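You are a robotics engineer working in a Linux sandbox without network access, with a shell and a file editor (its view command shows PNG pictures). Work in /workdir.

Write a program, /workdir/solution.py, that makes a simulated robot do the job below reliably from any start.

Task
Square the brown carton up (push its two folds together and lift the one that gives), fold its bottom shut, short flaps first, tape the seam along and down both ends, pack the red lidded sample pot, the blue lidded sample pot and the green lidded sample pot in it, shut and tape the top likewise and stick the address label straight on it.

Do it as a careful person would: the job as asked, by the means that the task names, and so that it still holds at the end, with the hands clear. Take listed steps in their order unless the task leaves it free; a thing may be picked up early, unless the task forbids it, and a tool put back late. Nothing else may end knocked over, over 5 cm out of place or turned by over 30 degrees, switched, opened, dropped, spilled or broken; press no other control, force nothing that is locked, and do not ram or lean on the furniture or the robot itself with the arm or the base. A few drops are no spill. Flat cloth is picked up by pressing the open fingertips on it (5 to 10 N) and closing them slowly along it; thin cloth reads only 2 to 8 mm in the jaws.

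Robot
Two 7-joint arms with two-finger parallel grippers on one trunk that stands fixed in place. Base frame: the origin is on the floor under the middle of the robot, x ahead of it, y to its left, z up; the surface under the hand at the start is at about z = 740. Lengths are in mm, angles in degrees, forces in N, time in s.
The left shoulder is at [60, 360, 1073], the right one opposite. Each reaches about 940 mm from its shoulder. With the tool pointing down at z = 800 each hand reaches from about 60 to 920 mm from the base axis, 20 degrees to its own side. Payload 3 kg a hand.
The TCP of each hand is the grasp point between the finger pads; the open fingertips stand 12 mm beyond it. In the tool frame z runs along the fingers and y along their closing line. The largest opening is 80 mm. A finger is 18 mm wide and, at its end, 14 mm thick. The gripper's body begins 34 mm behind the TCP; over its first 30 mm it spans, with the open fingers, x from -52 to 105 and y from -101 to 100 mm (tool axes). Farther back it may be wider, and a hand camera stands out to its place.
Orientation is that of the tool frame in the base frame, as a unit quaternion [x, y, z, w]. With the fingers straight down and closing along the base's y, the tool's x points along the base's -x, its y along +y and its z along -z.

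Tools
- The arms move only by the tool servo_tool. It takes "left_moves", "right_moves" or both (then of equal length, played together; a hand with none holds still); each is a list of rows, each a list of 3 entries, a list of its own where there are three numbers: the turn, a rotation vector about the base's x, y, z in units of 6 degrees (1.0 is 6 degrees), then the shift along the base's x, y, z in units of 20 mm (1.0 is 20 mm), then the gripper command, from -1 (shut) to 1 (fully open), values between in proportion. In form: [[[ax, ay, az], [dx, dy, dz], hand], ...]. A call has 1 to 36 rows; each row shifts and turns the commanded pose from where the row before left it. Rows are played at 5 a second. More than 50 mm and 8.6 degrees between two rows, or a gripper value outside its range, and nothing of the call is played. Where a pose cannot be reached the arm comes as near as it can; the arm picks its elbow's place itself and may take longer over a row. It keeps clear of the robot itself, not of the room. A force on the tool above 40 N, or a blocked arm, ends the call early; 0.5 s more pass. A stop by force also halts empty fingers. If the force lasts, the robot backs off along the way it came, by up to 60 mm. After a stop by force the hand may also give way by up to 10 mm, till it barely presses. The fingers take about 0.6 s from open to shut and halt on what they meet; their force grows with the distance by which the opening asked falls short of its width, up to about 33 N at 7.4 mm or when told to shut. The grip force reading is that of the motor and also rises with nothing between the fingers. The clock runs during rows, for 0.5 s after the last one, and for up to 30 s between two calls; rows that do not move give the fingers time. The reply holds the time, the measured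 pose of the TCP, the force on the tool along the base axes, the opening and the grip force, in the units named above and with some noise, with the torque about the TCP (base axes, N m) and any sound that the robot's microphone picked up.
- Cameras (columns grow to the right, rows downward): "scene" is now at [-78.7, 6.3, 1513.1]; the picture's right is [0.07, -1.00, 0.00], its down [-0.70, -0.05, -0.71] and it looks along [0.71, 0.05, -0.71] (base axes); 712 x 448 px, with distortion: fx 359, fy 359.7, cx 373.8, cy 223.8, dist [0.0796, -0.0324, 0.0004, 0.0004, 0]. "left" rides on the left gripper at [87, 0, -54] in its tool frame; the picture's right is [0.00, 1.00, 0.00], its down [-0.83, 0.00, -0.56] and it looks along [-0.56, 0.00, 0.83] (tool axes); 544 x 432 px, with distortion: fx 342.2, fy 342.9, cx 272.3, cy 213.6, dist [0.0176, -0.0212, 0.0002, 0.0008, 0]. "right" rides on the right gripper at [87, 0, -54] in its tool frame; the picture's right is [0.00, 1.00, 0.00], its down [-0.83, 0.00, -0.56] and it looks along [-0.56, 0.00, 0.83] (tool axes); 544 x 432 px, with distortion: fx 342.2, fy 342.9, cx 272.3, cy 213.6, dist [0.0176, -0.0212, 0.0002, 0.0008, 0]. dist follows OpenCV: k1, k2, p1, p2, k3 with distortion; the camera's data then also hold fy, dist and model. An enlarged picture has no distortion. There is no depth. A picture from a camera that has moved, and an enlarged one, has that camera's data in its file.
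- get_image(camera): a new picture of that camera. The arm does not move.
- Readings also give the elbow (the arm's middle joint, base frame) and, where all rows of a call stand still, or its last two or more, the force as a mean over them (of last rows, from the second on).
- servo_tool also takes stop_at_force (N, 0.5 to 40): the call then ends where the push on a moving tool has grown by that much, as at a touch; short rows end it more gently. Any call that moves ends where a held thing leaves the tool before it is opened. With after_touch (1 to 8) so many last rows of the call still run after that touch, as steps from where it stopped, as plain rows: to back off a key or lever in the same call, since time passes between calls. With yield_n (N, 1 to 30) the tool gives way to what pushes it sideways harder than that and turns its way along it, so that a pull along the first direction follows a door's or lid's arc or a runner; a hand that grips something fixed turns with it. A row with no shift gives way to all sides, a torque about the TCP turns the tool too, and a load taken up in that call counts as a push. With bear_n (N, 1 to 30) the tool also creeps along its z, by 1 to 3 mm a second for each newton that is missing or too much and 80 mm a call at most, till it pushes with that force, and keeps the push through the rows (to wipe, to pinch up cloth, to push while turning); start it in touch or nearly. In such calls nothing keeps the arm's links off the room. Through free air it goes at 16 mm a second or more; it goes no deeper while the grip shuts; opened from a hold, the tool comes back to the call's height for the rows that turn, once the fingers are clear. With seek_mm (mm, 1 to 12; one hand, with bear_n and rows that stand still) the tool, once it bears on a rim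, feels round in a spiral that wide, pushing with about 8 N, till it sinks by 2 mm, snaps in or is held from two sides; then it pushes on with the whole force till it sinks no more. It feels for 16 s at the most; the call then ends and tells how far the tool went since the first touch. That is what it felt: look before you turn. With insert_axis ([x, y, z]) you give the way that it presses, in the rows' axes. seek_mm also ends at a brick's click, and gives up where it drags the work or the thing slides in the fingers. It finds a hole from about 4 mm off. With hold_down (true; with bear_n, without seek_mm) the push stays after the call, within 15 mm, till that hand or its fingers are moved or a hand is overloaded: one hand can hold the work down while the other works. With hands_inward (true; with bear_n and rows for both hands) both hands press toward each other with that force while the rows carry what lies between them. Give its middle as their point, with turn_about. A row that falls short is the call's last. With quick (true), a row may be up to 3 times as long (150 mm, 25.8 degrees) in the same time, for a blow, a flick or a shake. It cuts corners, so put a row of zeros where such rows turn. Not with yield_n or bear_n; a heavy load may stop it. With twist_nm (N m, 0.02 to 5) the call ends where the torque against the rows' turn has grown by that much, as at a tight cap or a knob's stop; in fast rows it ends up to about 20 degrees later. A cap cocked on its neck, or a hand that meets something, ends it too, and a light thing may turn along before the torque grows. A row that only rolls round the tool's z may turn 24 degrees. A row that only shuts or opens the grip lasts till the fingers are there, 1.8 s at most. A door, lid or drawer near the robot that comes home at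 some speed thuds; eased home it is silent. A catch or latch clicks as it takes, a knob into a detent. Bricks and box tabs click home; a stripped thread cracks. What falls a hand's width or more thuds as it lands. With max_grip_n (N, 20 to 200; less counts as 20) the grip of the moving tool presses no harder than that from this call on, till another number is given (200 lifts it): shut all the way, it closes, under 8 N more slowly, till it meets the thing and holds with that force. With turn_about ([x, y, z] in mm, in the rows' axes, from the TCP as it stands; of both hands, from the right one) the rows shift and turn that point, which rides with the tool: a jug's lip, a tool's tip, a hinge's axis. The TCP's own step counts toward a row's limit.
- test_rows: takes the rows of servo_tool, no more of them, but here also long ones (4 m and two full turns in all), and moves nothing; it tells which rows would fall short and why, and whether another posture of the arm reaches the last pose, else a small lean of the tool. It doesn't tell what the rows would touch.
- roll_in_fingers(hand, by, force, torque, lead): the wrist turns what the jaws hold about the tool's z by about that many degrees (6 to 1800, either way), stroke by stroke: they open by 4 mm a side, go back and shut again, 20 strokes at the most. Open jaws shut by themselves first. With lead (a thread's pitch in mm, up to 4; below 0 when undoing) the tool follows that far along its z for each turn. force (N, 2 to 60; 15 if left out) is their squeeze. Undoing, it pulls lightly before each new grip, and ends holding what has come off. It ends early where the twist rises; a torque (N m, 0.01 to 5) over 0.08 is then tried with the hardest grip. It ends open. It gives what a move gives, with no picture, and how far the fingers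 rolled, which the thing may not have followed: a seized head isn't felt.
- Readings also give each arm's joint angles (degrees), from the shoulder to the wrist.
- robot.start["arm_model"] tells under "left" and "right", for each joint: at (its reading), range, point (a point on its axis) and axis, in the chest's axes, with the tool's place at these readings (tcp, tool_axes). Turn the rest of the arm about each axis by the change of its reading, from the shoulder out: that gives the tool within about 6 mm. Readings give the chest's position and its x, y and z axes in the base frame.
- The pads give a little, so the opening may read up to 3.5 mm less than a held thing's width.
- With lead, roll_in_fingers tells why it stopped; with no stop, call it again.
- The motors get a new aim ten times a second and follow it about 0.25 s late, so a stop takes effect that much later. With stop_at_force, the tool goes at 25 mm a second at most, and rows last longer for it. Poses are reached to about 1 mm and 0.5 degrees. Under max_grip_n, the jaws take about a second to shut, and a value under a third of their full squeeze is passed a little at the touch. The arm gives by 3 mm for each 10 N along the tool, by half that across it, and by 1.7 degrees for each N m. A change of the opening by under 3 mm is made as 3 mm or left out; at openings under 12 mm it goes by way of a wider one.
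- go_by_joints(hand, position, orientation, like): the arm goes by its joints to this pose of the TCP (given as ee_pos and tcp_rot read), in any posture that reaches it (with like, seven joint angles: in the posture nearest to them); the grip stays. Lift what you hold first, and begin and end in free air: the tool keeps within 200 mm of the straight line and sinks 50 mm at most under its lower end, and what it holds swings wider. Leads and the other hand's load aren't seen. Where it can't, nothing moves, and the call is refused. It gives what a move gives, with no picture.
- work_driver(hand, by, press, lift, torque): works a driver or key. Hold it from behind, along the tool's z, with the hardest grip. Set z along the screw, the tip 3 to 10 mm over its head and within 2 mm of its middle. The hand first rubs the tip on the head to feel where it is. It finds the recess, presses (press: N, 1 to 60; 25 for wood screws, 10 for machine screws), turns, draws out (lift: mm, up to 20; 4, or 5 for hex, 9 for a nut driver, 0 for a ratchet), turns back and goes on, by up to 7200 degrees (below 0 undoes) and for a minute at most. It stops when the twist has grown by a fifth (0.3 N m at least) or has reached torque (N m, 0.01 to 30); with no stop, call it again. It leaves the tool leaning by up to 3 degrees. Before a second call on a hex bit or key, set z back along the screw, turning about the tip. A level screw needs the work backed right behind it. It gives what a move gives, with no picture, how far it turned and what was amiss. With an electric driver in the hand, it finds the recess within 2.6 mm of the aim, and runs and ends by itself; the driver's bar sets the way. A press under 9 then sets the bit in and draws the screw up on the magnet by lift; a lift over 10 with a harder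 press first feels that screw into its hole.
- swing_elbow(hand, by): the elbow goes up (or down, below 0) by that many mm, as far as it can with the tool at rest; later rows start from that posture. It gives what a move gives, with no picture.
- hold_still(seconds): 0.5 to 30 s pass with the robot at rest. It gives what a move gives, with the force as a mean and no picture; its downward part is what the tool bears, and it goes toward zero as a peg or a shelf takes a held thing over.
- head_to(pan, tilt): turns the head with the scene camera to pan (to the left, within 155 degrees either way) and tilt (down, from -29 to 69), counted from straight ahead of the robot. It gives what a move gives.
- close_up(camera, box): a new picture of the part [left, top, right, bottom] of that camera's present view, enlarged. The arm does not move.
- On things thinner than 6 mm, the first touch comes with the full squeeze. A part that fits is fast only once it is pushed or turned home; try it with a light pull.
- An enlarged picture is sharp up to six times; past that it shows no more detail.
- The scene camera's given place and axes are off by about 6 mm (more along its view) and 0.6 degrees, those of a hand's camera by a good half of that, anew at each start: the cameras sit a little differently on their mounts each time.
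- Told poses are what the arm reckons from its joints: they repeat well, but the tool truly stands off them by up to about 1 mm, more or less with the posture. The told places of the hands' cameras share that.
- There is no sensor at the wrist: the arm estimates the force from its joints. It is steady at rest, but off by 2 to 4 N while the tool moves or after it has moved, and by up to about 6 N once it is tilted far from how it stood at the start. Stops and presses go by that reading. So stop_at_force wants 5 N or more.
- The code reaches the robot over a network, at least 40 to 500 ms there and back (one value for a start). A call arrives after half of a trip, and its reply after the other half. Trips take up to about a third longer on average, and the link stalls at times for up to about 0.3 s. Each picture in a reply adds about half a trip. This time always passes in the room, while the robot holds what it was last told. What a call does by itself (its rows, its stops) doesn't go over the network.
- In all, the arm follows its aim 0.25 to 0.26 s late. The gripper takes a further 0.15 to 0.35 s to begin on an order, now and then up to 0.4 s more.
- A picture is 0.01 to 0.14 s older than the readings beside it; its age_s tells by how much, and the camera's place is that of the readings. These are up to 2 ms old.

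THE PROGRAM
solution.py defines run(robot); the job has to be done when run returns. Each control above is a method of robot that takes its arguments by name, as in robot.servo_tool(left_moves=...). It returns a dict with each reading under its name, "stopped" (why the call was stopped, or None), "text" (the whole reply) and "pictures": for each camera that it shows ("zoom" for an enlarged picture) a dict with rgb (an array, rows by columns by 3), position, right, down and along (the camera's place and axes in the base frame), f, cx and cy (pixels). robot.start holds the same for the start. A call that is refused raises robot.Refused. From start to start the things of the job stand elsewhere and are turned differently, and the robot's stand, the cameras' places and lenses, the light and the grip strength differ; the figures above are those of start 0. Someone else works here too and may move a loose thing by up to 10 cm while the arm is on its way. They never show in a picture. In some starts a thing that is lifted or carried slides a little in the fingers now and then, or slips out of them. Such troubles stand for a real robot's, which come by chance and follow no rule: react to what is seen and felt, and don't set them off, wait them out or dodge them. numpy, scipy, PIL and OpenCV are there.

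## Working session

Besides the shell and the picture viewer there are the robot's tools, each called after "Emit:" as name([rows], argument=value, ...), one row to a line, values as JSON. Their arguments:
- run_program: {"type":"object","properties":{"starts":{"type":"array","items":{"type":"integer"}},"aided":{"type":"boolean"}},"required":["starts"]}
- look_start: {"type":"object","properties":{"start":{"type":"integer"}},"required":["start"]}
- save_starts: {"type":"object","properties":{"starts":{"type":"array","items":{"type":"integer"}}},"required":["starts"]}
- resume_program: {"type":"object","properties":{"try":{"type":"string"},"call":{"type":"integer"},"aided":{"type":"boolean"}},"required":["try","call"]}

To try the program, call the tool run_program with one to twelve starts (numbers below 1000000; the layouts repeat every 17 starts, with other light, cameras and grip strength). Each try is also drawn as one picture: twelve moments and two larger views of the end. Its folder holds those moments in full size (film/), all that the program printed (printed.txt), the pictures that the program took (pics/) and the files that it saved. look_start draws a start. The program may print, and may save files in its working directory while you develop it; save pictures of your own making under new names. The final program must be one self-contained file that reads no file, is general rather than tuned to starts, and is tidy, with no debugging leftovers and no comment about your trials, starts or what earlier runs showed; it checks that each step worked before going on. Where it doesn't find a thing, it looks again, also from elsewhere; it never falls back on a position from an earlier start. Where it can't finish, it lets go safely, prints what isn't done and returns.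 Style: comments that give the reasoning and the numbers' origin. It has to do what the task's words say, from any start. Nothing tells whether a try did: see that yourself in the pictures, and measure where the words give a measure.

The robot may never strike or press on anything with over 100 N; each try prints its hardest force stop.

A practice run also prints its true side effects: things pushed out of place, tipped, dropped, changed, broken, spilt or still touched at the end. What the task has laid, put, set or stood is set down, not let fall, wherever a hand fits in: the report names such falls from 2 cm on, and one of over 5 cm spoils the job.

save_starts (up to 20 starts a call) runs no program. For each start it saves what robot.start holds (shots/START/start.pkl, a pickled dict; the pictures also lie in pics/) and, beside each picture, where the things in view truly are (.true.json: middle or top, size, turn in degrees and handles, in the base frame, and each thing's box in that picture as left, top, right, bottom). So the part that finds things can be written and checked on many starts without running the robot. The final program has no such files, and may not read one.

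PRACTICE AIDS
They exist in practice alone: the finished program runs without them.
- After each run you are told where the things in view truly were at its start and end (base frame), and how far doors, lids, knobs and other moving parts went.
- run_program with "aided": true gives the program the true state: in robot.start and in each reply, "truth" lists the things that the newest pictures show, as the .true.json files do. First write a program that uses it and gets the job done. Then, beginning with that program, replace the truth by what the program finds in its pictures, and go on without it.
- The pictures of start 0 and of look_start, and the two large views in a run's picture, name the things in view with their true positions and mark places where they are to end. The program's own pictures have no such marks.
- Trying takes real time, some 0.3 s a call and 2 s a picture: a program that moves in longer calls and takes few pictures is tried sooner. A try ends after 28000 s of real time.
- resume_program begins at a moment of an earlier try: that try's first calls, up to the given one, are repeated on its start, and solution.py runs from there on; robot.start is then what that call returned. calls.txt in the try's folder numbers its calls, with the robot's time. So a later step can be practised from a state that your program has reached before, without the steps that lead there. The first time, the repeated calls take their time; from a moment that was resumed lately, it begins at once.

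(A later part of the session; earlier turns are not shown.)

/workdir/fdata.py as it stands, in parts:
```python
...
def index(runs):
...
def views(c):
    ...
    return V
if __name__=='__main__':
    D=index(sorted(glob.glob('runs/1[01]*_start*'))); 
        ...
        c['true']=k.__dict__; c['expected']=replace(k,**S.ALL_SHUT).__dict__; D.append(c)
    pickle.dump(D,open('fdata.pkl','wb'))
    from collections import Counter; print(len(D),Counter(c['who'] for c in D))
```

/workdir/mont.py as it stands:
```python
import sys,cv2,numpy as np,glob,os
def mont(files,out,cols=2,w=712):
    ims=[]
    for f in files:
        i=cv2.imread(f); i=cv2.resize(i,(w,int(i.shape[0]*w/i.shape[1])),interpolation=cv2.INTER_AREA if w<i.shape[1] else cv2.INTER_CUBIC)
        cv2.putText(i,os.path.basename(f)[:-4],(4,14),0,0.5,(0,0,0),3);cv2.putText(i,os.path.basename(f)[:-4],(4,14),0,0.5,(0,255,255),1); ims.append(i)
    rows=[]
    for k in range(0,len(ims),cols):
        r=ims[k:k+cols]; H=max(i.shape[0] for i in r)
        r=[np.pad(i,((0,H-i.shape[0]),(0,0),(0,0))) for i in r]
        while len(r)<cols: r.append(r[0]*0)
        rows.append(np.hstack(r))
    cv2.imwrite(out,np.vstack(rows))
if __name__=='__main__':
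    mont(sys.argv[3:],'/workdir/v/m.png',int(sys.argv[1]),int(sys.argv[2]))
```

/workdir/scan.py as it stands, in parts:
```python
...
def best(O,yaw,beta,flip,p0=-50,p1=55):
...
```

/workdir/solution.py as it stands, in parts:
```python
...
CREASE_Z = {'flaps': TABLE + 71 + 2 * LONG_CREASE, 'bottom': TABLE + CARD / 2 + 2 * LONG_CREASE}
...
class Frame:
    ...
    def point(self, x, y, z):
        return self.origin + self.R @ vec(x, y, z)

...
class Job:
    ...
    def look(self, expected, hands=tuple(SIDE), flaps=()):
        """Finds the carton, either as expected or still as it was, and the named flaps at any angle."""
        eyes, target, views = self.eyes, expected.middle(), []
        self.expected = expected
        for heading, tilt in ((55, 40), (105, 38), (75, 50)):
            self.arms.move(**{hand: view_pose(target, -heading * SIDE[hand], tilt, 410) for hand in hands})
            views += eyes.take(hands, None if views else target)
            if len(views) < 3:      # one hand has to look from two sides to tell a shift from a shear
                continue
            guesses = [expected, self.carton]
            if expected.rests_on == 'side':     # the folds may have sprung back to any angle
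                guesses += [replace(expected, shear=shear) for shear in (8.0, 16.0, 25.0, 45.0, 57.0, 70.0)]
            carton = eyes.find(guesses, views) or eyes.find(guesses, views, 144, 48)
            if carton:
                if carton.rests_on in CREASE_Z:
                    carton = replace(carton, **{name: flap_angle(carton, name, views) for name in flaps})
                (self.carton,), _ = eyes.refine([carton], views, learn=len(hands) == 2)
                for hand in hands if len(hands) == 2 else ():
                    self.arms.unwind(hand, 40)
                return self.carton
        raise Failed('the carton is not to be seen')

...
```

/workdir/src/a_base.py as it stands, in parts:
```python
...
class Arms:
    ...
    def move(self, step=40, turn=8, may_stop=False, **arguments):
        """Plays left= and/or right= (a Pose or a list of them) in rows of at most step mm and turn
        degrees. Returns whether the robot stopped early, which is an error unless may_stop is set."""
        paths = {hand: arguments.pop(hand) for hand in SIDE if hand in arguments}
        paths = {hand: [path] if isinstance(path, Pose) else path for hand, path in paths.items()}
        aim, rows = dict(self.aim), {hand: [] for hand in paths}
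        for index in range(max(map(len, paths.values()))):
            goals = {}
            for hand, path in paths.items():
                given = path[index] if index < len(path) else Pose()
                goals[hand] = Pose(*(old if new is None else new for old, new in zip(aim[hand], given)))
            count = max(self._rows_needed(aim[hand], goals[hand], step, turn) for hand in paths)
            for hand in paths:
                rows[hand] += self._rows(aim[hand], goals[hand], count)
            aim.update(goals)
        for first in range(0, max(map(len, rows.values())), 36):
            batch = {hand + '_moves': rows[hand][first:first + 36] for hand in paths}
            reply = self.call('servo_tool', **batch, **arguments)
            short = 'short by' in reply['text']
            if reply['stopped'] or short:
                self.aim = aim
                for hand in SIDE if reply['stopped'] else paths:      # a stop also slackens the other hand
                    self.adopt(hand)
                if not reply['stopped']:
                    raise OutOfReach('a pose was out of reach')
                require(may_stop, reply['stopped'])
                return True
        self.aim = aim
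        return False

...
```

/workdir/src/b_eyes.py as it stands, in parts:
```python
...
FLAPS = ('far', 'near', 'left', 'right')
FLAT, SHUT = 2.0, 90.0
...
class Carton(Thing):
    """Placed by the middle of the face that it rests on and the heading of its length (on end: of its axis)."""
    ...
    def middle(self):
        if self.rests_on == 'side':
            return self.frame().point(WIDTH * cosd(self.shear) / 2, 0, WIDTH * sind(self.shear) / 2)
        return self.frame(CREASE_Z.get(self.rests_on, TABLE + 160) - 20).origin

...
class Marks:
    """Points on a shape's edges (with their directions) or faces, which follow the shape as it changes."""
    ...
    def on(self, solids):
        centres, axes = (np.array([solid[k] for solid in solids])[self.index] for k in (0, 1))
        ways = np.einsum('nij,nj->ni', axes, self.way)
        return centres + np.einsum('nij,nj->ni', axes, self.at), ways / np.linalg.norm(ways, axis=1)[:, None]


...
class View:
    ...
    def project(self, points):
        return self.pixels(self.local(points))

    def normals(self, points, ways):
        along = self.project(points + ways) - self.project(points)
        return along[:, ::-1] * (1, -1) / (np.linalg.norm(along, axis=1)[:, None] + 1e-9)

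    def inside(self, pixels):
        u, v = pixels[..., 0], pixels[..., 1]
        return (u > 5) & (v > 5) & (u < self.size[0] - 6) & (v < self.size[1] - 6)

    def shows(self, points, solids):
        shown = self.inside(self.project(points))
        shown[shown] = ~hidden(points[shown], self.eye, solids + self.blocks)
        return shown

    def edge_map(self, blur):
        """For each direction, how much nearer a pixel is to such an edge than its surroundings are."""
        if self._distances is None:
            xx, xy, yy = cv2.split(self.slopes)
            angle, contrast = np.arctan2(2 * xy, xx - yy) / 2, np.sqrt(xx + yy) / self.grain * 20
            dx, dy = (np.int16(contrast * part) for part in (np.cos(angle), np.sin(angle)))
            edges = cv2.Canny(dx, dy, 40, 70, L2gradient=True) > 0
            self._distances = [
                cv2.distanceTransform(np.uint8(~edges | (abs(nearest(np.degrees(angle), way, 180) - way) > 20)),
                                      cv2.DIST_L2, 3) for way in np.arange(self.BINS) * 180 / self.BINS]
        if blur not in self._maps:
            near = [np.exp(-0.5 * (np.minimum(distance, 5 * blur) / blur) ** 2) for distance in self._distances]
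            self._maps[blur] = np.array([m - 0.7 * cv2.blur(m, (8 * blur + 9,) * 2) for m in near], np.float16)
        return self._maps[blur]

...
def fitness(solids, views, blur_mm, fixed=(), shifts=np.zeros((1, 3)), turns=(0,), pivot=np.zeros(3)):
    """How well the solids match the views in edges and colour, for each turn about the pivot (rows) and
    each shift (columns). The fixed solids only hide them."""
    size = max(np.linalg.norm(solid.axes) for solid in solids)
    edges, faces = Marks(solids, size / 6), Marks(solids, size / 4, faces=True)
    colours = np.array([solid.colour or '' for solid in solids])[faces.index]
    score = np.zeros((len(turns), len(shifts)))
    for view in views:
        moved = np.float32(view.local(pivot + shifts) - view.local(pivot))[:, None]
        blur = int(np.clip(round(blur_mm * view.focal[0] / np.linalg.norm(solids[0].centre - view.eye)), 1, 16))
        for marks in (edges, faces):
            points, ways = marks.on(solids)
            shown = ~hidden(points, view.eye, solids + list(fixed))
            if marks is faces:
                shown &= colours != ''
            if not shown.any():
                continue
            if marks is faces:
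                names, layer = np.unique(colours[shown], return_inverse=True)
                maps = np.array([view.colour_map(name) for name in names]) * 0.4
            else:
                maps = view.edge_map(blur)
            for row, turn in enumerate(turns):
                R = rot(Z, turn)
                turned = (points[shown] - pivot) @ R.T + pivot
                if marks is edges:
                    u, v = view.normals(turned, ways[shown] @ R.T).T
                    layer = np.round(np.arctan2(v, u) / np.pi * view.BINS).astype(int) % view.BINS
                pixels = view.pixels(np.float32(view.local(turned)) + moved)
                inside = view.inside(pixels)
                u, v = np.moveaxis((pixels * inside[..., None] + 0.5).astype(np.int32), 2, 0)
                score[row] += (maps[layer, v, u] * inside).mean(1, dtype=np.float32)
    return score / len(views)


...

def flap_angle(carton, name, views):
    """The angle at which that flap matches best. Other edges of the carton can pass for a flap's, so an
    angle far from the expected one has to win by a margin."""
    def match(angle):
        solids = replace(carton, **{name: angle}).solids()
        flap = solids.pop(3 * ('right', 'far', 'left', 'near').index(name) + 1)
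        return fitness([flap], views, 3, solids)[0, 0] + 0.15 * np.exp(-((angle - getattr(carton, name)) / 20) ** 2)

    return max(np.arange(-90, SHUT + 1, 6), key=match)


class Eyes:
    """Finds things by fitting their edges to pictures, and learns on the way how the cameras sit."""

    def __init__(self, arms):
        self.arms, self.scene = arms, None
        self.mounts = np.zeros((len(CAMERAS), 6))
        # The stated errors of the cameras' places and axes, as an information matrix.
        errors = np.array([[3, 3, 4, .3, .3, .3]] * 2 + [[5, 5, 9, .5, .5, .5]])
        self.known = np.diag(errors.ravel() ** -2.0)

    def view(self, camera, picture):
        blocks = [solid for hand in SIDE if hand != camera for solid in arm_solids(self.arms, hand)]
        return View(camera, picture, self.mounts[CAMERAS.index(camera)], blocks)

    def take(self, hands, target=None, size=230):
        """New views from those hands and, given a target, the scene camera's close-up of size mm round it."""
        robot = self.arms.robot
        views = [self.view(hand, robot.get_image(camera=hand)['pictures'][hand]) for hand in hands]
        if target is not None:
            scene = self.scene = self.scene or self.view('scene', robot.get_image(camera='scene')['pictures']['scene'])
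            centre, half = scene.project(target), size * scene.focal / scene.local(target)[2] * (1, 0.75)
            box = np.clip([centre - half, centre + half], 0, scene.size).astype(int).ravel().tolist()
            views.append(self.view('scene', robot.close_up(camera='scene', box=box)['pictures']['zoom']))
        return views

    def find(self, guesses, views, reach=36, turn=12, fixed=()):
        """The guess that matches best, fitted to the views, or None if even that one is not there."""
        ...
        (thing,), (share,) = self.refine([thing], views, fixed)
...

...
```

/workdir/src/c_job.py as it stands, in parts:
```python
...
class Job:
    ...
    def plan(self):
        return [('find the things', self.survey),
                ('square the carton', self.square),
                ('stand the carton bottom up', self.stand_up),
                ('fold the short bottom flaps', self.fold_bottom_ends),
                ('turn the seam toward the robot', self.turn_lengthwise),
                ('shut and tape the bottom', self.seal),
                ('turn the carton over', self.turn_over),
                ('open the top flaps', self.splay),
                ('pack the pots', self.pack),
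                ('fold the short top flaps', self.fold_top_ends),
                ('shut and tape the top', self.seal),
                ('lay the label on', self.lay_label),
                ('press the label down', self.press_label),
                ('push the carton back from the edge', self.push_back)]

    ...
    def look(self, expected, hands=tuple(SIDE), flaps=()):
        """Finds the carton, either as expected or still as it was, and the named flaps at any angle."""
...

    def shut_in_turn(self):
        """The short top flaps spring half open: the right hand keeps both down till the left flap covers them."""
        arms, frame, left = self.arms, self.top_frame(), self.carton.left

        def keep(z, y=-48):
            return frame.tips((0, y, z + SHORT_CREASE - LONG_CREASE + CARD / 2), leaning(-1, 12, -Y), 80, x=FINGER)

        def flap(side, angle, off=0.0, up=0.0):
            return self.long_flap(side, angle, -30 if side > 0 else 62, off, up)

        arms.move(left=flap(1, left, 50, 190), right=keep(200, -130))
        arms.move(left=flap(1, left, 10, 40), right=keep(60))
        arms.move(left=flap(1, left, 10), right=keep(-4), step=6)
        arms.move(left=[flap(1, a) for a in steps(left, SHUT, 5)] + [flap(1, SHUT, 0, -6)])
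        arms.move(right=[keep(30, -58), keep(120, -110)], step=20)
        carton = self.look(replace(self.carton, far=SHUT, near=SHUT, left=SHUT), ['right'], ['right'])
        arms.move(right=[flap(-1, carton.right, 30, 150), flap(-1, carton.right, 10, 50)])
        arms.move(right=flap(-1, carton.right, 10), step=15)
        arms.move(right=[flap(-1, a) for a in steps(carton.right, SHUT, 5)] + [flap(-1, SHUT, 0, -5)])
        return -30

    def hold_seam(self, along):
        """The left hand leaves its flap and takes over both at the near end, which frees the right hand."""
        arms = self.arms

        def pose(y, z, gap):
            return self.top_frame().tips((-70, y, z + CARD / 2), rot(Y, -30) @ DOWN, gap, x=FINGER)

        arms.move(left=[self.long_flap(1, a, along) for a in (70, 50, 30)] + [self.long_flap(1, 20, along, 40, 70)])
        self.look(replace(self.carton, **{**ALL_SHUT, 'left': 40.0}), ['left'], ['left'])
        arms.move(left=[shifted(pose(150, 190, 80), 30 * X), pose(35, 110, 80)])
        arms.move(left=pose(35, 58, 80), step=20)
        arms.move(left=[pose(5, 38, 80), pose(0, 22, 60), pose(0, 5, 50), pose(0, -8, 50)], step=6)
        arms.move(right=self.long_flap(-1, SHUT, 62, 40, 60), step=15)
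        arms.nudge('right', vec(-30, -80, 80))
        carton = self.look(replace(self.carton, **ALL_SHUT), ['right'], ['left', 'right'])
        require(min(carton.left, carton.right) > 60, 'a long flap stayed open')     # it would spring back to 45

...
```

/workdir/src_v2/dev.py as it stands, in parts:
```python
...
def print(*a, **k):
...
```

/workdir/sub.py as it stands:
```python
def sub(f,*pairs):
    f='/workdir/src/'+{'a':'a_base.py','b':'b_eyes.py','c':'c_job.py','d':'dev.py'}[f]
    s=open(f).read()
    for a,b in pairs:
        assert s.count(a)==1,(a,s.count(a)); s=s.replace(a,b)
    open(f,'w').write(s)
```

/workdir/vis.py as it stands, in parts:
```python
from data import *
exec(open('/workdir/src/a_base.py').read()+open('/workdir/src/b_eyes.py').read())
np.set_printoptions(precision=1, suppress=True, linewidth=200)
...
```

```bash
cd /workdir && cat > ftest.py <<'E'
import pickle,numpy as np,sys,time
from fdata import S,views,replace
from multiprocessing import Pool
ANG=np.arange(-90,91,6)
def old(c,name,a,V):
    solids=replace(c,**{name:a}).solids(); flap=solids.pop(3*('right','far','left','near').index(name)+1)
    return S.fitness([flap],V,3,solids)[0,0]
def parts(solids,V,marks):
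    points,ways=marks.on(solids); out=[]
    for view in V:
        shown=view.shows(points,solids); px=view.project(points[shown])
        u,v=view.normals(points[shown],ways[shown]).T
        layer=np.round(np.arctan2(v,u)/np.pi*view.BINS).astype(int)%view.BINS
        scale=view.focal[0]/np.linalg.norm(solids[0].centre-view.eye)
        m=view.edge_map(int(np.clip(round(3*scale),1,16)))[layer,(px[:,1]+.5).astype(int),(px[:,0]+.5).astype(int)].astype(float)
        row=[]
        for cell in (8,12):
            _,inv,cnt=np.unique(np.column_stack([px//(cell*scale),layer]),axis=0,return_inverse=True,return_counts=True)
            w=1/cnt[inv.ravel()]; row+=[(m*w).sum()*cell,w.sum()*cell]
        out.append(row)
    return np.sum(out,0)
def one(c):
    V=views(c); t=S.Carton(**c['true']); marks=S.Marks(t.solids(),4); res={}
    for name in {'shut_in_turn':('right',),'hold_seam':('left','right'),'seal':('left','right'),'fold_top_ends':('far','near'),'fold_bottom_ends':('far','near')}.get(c['who'],S.FLAPS):
        res[name]=(getattr(t,name),np.array([[old(t,name,a,V),*parts(replace(t,**{name:a}).solids(),V,marks)] for a in ANG]))
    return c['run'],c['who'],c['n'],res
if __name__=='__main__':
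    D=pickle.load(open('fdata.pkl','rb')); sel=[]
    for who,k in dict(hold_seam=3,shut_in_turn=1,attempt=1,splay=4,fold_top_ends=3,fold_bottom_ends=4,seal=7).items(): sel+=[c for c in D if c['who']==who][::k]
    t=time.time()
    with Pool(2) as p: R=p.map(one,sel,1)
    pickle.dump(R,open('fres.pkl','wb')); print(len(R),time.time()-t)
E
cat > fev.py <<'E'
import pickle,numpy as np
from collections import defaultdict
ANG=np.arange(-90,91,6); R=pickle.load(open('fres.pkl','rb'))
def ev(label,f,show=0):
    G=defaultdict(list)
    for run,who,n,res in R:
        for name,(t,M) in res.items():
            if who in('attempt',) and name in('far','near') and False: continue
            s=f(M); t=min(t,90); good=abs(ANG-t)<=10; bad=abs(ANG-t)>22
            G[who+' '+('short' if name in('far','near') else 'shut' if t>75 else 'half' if t>20 else 'out')].append((s[good].max()-s[bad].max(),run,n,name,round(t),ANG[bad][s[bad].argmax()]))
    print(label)
    for k,v in sorted(G.items()):
        v.sort(); m=np.array([x[0] for x in v]); print('   %-24s n %3d wrong %2d min %7.2f med %7.2f'%(k,len(v),(m<0).sum(),m[0],np.median(m)),v[0][1:] if show else '')
if __name__=='__main__':
    ev('old',lambda M:M[:,0],1)
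    for col,b in((1,.2),(1,.3),(1,.4),(3,.3)):
        m=[];
        for run,who,n,res in R:
            for name,(t,M) in res.items():
                s=M[:,col]-b*M[:,col+1]; t=min(t,90); m.append(s[abs(ANG-t)<=10].max()-s[abs(ANG-t)>22].max())
        print(col,b,(np.array(m)<0).sum(),len(m),np.percentile(m,[0,2,5,10,50]).round())
    ev('new',lambda M:M[:,1]-.3*M[:,2],1)
E
OMP_NUM_THREADS=1 timeout 560 python3 ftest.py && python3 fev.py | sed 's/np.int64//; s/_start/:/'
```

```text
125 234.58352208137512
old
   attempt half             n   8 wrong  0 min    0.15 med    0.31 ('122:62', 408, 'left', 40, (90))
   attempt out              n   4 wrong  0 min    0.01 med    0.18 ('122:62', 408, 'right', -64, (90))
   attempt short            n  40 wrong 10 min   -0.07 med    0.11 ('110:32', 343, 'near', 90, (-12))
   attempt shut             n  28 wrong  8 min   -0.14 med    0.04 ('110:29', 375, 'right', 90, (42))
   fold_bottom_ends short   n  16 wrong  0 min    0.38 med    0.45 ('118:37', 77, 'far', 90, (66))
   fold_top_ends short      n  18 wrong  0 min    0.27 med    0.34 ('118:37', 253, 'near', 73, (48))
   hold_seam half           n  20 wrong  0 min    0.14 med    0.22 ('100:26', 275, 'left', 40, (72))
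   hold_seam shut           n  76 wrong  5 min   -0.16 med    0.19 ('110:32', 361, 'right', 90, (54))
   seal shut                n  14 wrong  6 min   -0.13 med    0.03 ('100:25', 350, 'right', 90, (42))
   shut_in_turn out         n  26 wrong  6 min   -0.10 med    0.04 ('100:26', 266, 'right', -63, (90))
   splay out                n  14 wrong  0 min    0.09 med    0.31 ('100:26', 185, 'left', -64, (90))
   splay short              n  14 wrong  0 min    0.16 med    0.20 ('110:29', 184, 'far', -54, (-24))
1 0.2 14 278 [-240.  -63.    2.   48.  193.]
1 0.3 5 278 [-242.   20.   64.  103.  257.]
1 0.4 5 278 [-244.   72.  114.  142.  305.]
3 0.3 5 278 [-235.   21.   69.  107.  263.]
new
   attempt half             n   8 wrong  0 min  413.93 med  465.29 ('122:62', 355, 'left', 40, (66))
   attempt out              n   4 wrong  0 min  536.83 med  587.90 ('118:38', 256, 'right', -62, (-30))
   attempt short            n  40 wrong  0 min    9.47 med  174.85 ('110:30', 327, 'far', 90, (-84))
   attempt shut             n  28 wrong  0 min   30.14 med  230.08 ('118:38', 415, 'right', 90, (66))
   fold_bottom_ends short   n  16 wrong  0 min  157.99 med  274.89 ('118:37', 77, 'far', 90, (24))
   fold_top_ends short      n  18 wrong  0 min  276.67 med  493.07 ('101:31', 246, 'far', 69, (-90))
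   hold_seam half           n  20 wrong  0 min  140.96 med  324.78 ('100:26', 275, 'left', 40, (66))
   hold_seam shut           n  76 wrong  5 min -242.02 med  152.51 ('110:32', 361, 'right', 90, (54))
   seal shut                n  14 wrong  0 min   92.53 med  206.87 ('117:35', 321, 'left', 90, (48))
   shut_in_turn out         n  26 wrong  0 min  488.56 med  656.85 ('100:20', 263, 'right', -62, (-90))
   splay out                n  14 wrong  0 min  390.51 med  551.71 ('100:20', 186, 'right', -63, (-90))
   splay short              n  14 wrong  0 min  234.65 med  440.76 ('110:29', 184, 'far', -54, (-30))
```

```bash
cd /workdir && cat > fev2.py <<'E'
import pickle,numpy as np
from mont import mont
ANG=np.arange(-90,91,6); R=pickle.load(open('fres.pkl','rb')); D=pickle.load(open('fdata.pkl','rb')); F=[]
for run,who,n,res in R:
    for name,(t,M) in res.items():
        s=M[:,1]-.4*M[:,2]; t=min(t,90); bad=abs(ANG-t)>22; m=s[abs(ANG-t)<=10].max()-s[bad].max()
        if m<80:
            c=[c for c in D if c['run']==run and c['n']==n][0]; print(run,who,n,name,round(t),ANG[bad][s[bad].argmax()],round(m),[round(c['true'][k]) for k in('far','near','left','right')],[round(c['expected'][k]) for k in('left','right')])
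            if m<0: F.append([f for f,_ in c['shots'] if 'zoom' in f][0])
mont(F,'v/m.png',5,260)
E
python3 fev2.py
```

```text
100_start18 hold_seam 165 right 90 48 -206 [92, 91, 90, 90] [90, 90]
101_start30 hold_seam 358 right 90 48 -189 [90, 90, 90, 90] [90, 90]
110_start30 hold_seam 422 right 90 54 -180 [90, 90, 90, 90] [90, 90]
110_start32 hold_seam 361 right 90 54 -244 [90, 90, 90, 90] [90, 90]
117_start34 hold_seam 106 right 90 18 61 [90, 91, 90, 90] [90, 90]
118_start38 hold_seam 358 right 90 54 -185 [90, 90, 90, 90] [90, 90]
```

View /workdir/v/m.png

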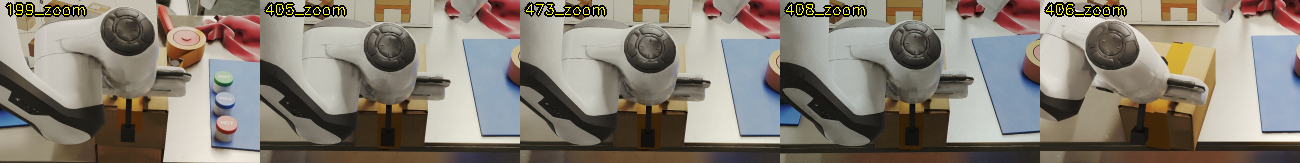

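```bash
cd /workdir && cat > fev3.py <<'E'
import pickle,numpy as np
from collections import defaultdict
ANG=np.arange(-90,91,6); R=pickle.load(open('fres.pkl','rb')); G=defaultdict(list)
for run,who,n,res in R:
    for name,(t,M) in res.items():
        s=M[:,1]-.4*M[:,2]; t=min(t,90); kind='short' if name in('far','near') else 'long'
        for alt in (90,69,42,0,-57):
            if abs(alt-t)>30 and t<80: G[(kind,'true %d'%(round(t/15)*15),'expected %d'%alt)].append(s[abs(ANG-t)<=10].max()-s[abs(ANG-alt)<=8].max())
for k,v in sorted(G.items()): print(k,len(v),round(min(v)),round(np.median(v)))
E
python3 fev3.py; cat > e.py <<'E'
from sub import sub
s=open('src/b_eyes.py').read(); old=s[s.index('def flap_angle'):s.index('class Eyes:')]
sub('b',(old,'''def flap_angle(carton, name, views):
    """The angle at which that flap makes the whole carton match best. Each 8 mm of edge in a picture counts
    once, for or against: else a shut flap, whose edges all lie on others, would match even where it is not."""
    marks, stretch = Marks(carton.solids(), 4), 8

    def match(angle):
        solids = replace(carton, **{name: angle}).solids()
        points, ways = marks.on(solids)
        # An edge of the tape can pass for the flap's rim, so the expected angle has a start of about that length.
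        length = 260 * np.exp(-((angle - getattr(carton, name)) / 20) ** 2)
        for view in views:
            shown, scale = view.shows(points, solids), view.scale(carton.middle())
            pixels, layer = view.project(points[shown]), view.layers(points[shown], ways[shown])
            u, v = (pixels.T + 0.5).astype(int)
            _, cell, sharing = np.unique(np.column_stack([pixels // (stretch * scale), layer]), axis=0,
                                         return_inverse=True, return_counts=True)
            # The map reads about 0.8 on an edge and 0 off it.
            length += stretch * ((view.edge_map(3 * scale)[layer, v, u] - 0.4) / sharing[cell.ravel()]).sum()
        return length

    return max(np.arange(-90, SHUT + 1, 6), key=match)


'''),('''        blur = int(np.clip(round(blur_mm * view.focal[0] / np.linalg.norm(solids[0].centre - view.eye)), 1, 16))
''',''),('''                maps = view.edge_map(blur)
''','''                maps = view.edge_map(blur_mm * view.scale(solids[0].centre))
'''),('''                    u, v = view.normals(turned, ways[shown] @ R.T).T
                    layer = np.round(np.arctan2(v, u) / np.pi * view.BINS).astype(int) % view.BINS
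''','''                    layer = view.layers(turned, ways[shown] @ R.T)
'''),('''    def normals(self, points, ways):''','''    def scale(self, point):
        """Pixels a millimetre at that point."""
        return self.focal[0] / np.linalg.norm(point - self.eye)

    def normals(self, points, ways):'''),('''    def inside(self''','''    def layers(self, points, ways):
        """Which layer of the edge map holds edges that run those ways."""
        u, v = self.normals(points, ways).T
        return np.round(np.arctan2(v, u) / np.pi * self.BINS).astype(int) % self.BINS

    def inside(self'''),('''        if blur not in self._maps:
            near''','''        blur = int(np.clip(round(blur), 1, 16))
        if blur not in self._maps:
            near'''))
sub('c',('''                if carton.rests_on in CREASE_Z:
                    carton = replace(carton, **{name: flap_angle(carton, name, views) for name in flaps})
''','''                for name in reversed(flaps) if carton.rests_on in CREASE_Z else ():     # the long ones hide the short
                    carton = replace(carton, **{name: flap_angle(carton, name, views)})
'''))
E
python3 e.py && ./mk final && awk 'length>120' solution.py | wc -l
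```

```text
('long', 'true -60', 'expected 0') 44 569 1045
('long', 'true -60', 'expected 42') 44 590 1266
('long', 'true -60', 'expected 69') 44 708 1200
('long', 'true -60', 'expected 90') 44 425 689
('long', 'true 45', 'expected -57') 23 967 1833
('long', 'true 45', 'expected 0') 23 669 1225
('long', 'true 45', 'expected 90') 23 354 519
('long', 'true 60', 'expected -57') 5 1013 1276
('long', 'true 60', 'expected 0') 5 900 955
('long', 'true 60', 'expected 90') 5 386 518
('short', 'true -60', 'expected 0') 16 581 658
('short', 'true -60', 'expected 42') 16 554 695
('short', 'true -60', 'expected 69') 16 614 699
('short', 'true -60', 'expected 90') 16 453 525
('short', 'true 75', 'expected -57') 18 412 801
('short', 'true 75', 'expected 0') 18 495 675
('short', 'true 75', 'expected 42') 2 496 508
0
```

```bash
cd /workdir && cat > ftest2.py <<'E'
import pickle,numpy as np,sys,time
from fdata import S,views,replace
from multiprocessing import Pool
NAMED={'shut_in_turn':('right',),'seal':S.FLAPS,'fold_top_ends':('far','near'),'fold_bottom_ends':('far','near')}
def one(j):
    c,exp=j; V=views(c); t=S.Carton(**c['true'])
    flaps=S.FLAPS if exp else NAMED.get(c['who'],(('left',) if c['expected']['left']==40 else ('left','right')) if c['who']=='hold_seam' else S.FLAPS)
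    k=replace(t,**(exp or {f:c['expected'][f] for f in S.FLAPS}))
    for name in reversed(flaps): k=replace(k,**{name:S.flap_angle(k,name,V)})
    err=max(abs(getattr(k,f)-min(getattr(t,f),90)) for f in flaps)
    return (c['run'],c['who'],c['n'],bool(exp),[round(getattr(t,f)) for f in S.FLAPS],[round(getattr(k,f)) for f in S.FLAPS]) if err>14 else None
if __name__=='__main__':
    D=pickle.load(open('fdata.pkl','rb')); sel=[]; W=lambda w,k,o=0:[c for c in D if c['who']==w][o::k]
    for who,k in dict(hold_seam=2,shut_in_turn=2,attempt=1,splay=3,fold_top_ends=3,fold_bottom_ends=4,seal=9).items(): sel+=[(c,None) for c in W(who,k,k>1)]
    OUT=dict(far=-54.,near=-54.,left=-64.,right=-64.)
    sel+=[(c,S.ALL_SHUT) for c in W('splay',5)+W('fold_top_ends',5)+W('turn_lengthwise',6)]+[(c,OUT) for c in W('turn_over',5)+W('fold_top_ends',6)]
    for n,l in((323,325),(374,376),(427,429)):
        c=dict(D[-1]); c.update(who='hold_seam',n=n,shots=[(f'runs/122_start62/pics/{m}_right.png',None) for m in(n-1,l)])
        e=S.Eyes(None); e.mounts[:]=c['mounts']; k=e.find([replace(S.Carton(**c['true']),left=90.)],views(c)); 
        if k: c['true']=k.__dict__; sel.append((c,None)); print(n,[round(getattr(k,f)) for f in S.FLAPS])
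    t=time.time()
    with Pool(2) as p: R=p.map(one,sel,1)
    print(len(R),time.time()-t); [print(r) for r in R if r]
E
OMP_NUM_THREADS=1 timeout 570 python3 ftest2.py
```

```text
323 [90, 89, 90, -62]
374 [90, 89, 90, -63]
427 [89, 88, 90, -63]
168 385.5085632801056
('110_start32', 'hold_seam', 361, False, [90, 90, 90, 90], [90, 90, 90, 48])
('110_start32', 'hold_seam', 440, False, [90, 90, 90, 90], [90, 90, 90, 54])
('100_start20', 'splay', 186, True, [-54, -54, -64, -63], [-54, -54, 90, 90])
('110_start18', 'splay', 184, True, [-54, -55, -64, -64], [-54, -54, -66, 90])
('110_start33', 'splay', 183, True, [-55, -55, -63, -63], [90, -54, 90, 90])
('100_start20', 'fold_top_ends', 255, True, [71, 71, -64, -62], [72, 72, 90, 90])
('117_start41', 'fold_top_ends', 251, True, [70, 70, -64, -64], [90, 72, 90, 90])
('100_start18', 'turn_lengthwise', 89, True, [92, 92, 0, 0], [90, 90, 0, 90])
('101_start27', 'turn_lengthwise', 102, True, [91, 91, 0, 0], [90, 90, 0, 90])
('110_start18', 'turn_lengthwise', 89, True, [91, 92, 0, 0], [90, 90, 0, 90])
('117_start32', 'turn_lengthwise', 89, True, [91, 91, 0, 0], [90, 90, 0, 90])
('118_start18', 'turn_lengthwise', 89, True, [90, 91, 0, 0], [90, 90, 0, 90])
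```

```bash
cd /workdir && cat > e.py <<'E'
from sub import sub
sub('c',('''                    self.look(self.expected, flaps=FLAPS)

    def let_go''','''                    self.look(self.expected, flaps=FLAPS * 2)       # twice, as each flap hides parts of the others

    def let_go'''))
E
python3 e.py && ./mk final && sed -i 's/flaps=S.FLAPS if exp else/flaps=S.FLAPS*2 if exp else/; s/    t=time.time()/    sel=[j for j in sel if j[1]==S.ALL_SHUT]; t=time.time()/' ftest2.py && OMP_NUM_THREADS=1 timeout 400 python3 ftest2.py; ls runs/122_start61/pics/*.png | sed 's/.*\///; s/.png//' | tail -26 | tr '\n' ' '; echo; sed -n '322,362p' runs/122_start61/calls.txt | sed 's/ s / /; s/servo_tool/sv/; s/get_image/im/' | tr '\n' ';'
```

```text
323 [90, 89, 90, -62]
374 [90, 89, 90, -63]
427 [89, 88, 90, -63]
17 134.8287274837494
330_right 337_right 340_right 346_zoom 365_zoom 376_left 377_right 378_zoom 379_left 380_right 381_zoom 384_left 386_left 390_left 398_right 412_left 413_right 414_zoom 424_left 425_right 426_zoom 427_left 428_right 434_left 435_right 436_zoom 
322 770.5 sv;323 773.3 sv;324 774.7 sv;325 777.0 sv;326 778.4 sv;327 783.3 sv;328 788.0 go_by_joints;329 790.5 sv;330 790.7 im;331 791.1 im;332 791.5 close_up;333 793.6 im;334 794.1 im;335 794.4 close_up;336 798.7 sv;337 800.8 sv;338 801.0 im;339 803.0 sv;340 803.3 im;341 807.8 go_by_joints;342 810.5 sv;343 810.7 im;344 813.1 sv;345 815.5 sv;346 816.4 sv;347 818.2 sv;348 820.9 sv;349 823.3 go_by_joints;350 828.6 sv;351 828.8 im;352 832.5 sv;353 835.7 sv;354 837.9 sv;355 839.9 sv;356 843.8 sv;357 845.4 sv;358 850.5 sv;359 856.7 sv;360 861.7 go_by_joints;361 864.0 go_by_joints;362 866.4 sv;
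```

```bash
cd /workdir && rm -rf src_v4 && cp -r src src_v4 && cp solution.py solution_v4.py && wc -l solution.py && awk 'length>120' solution.py | wc -l && python3 -m pyflakes solution.py 2>&1 | head -3
```

```text
1674 solution.py
0
python3.13: No module named pyflakes
```

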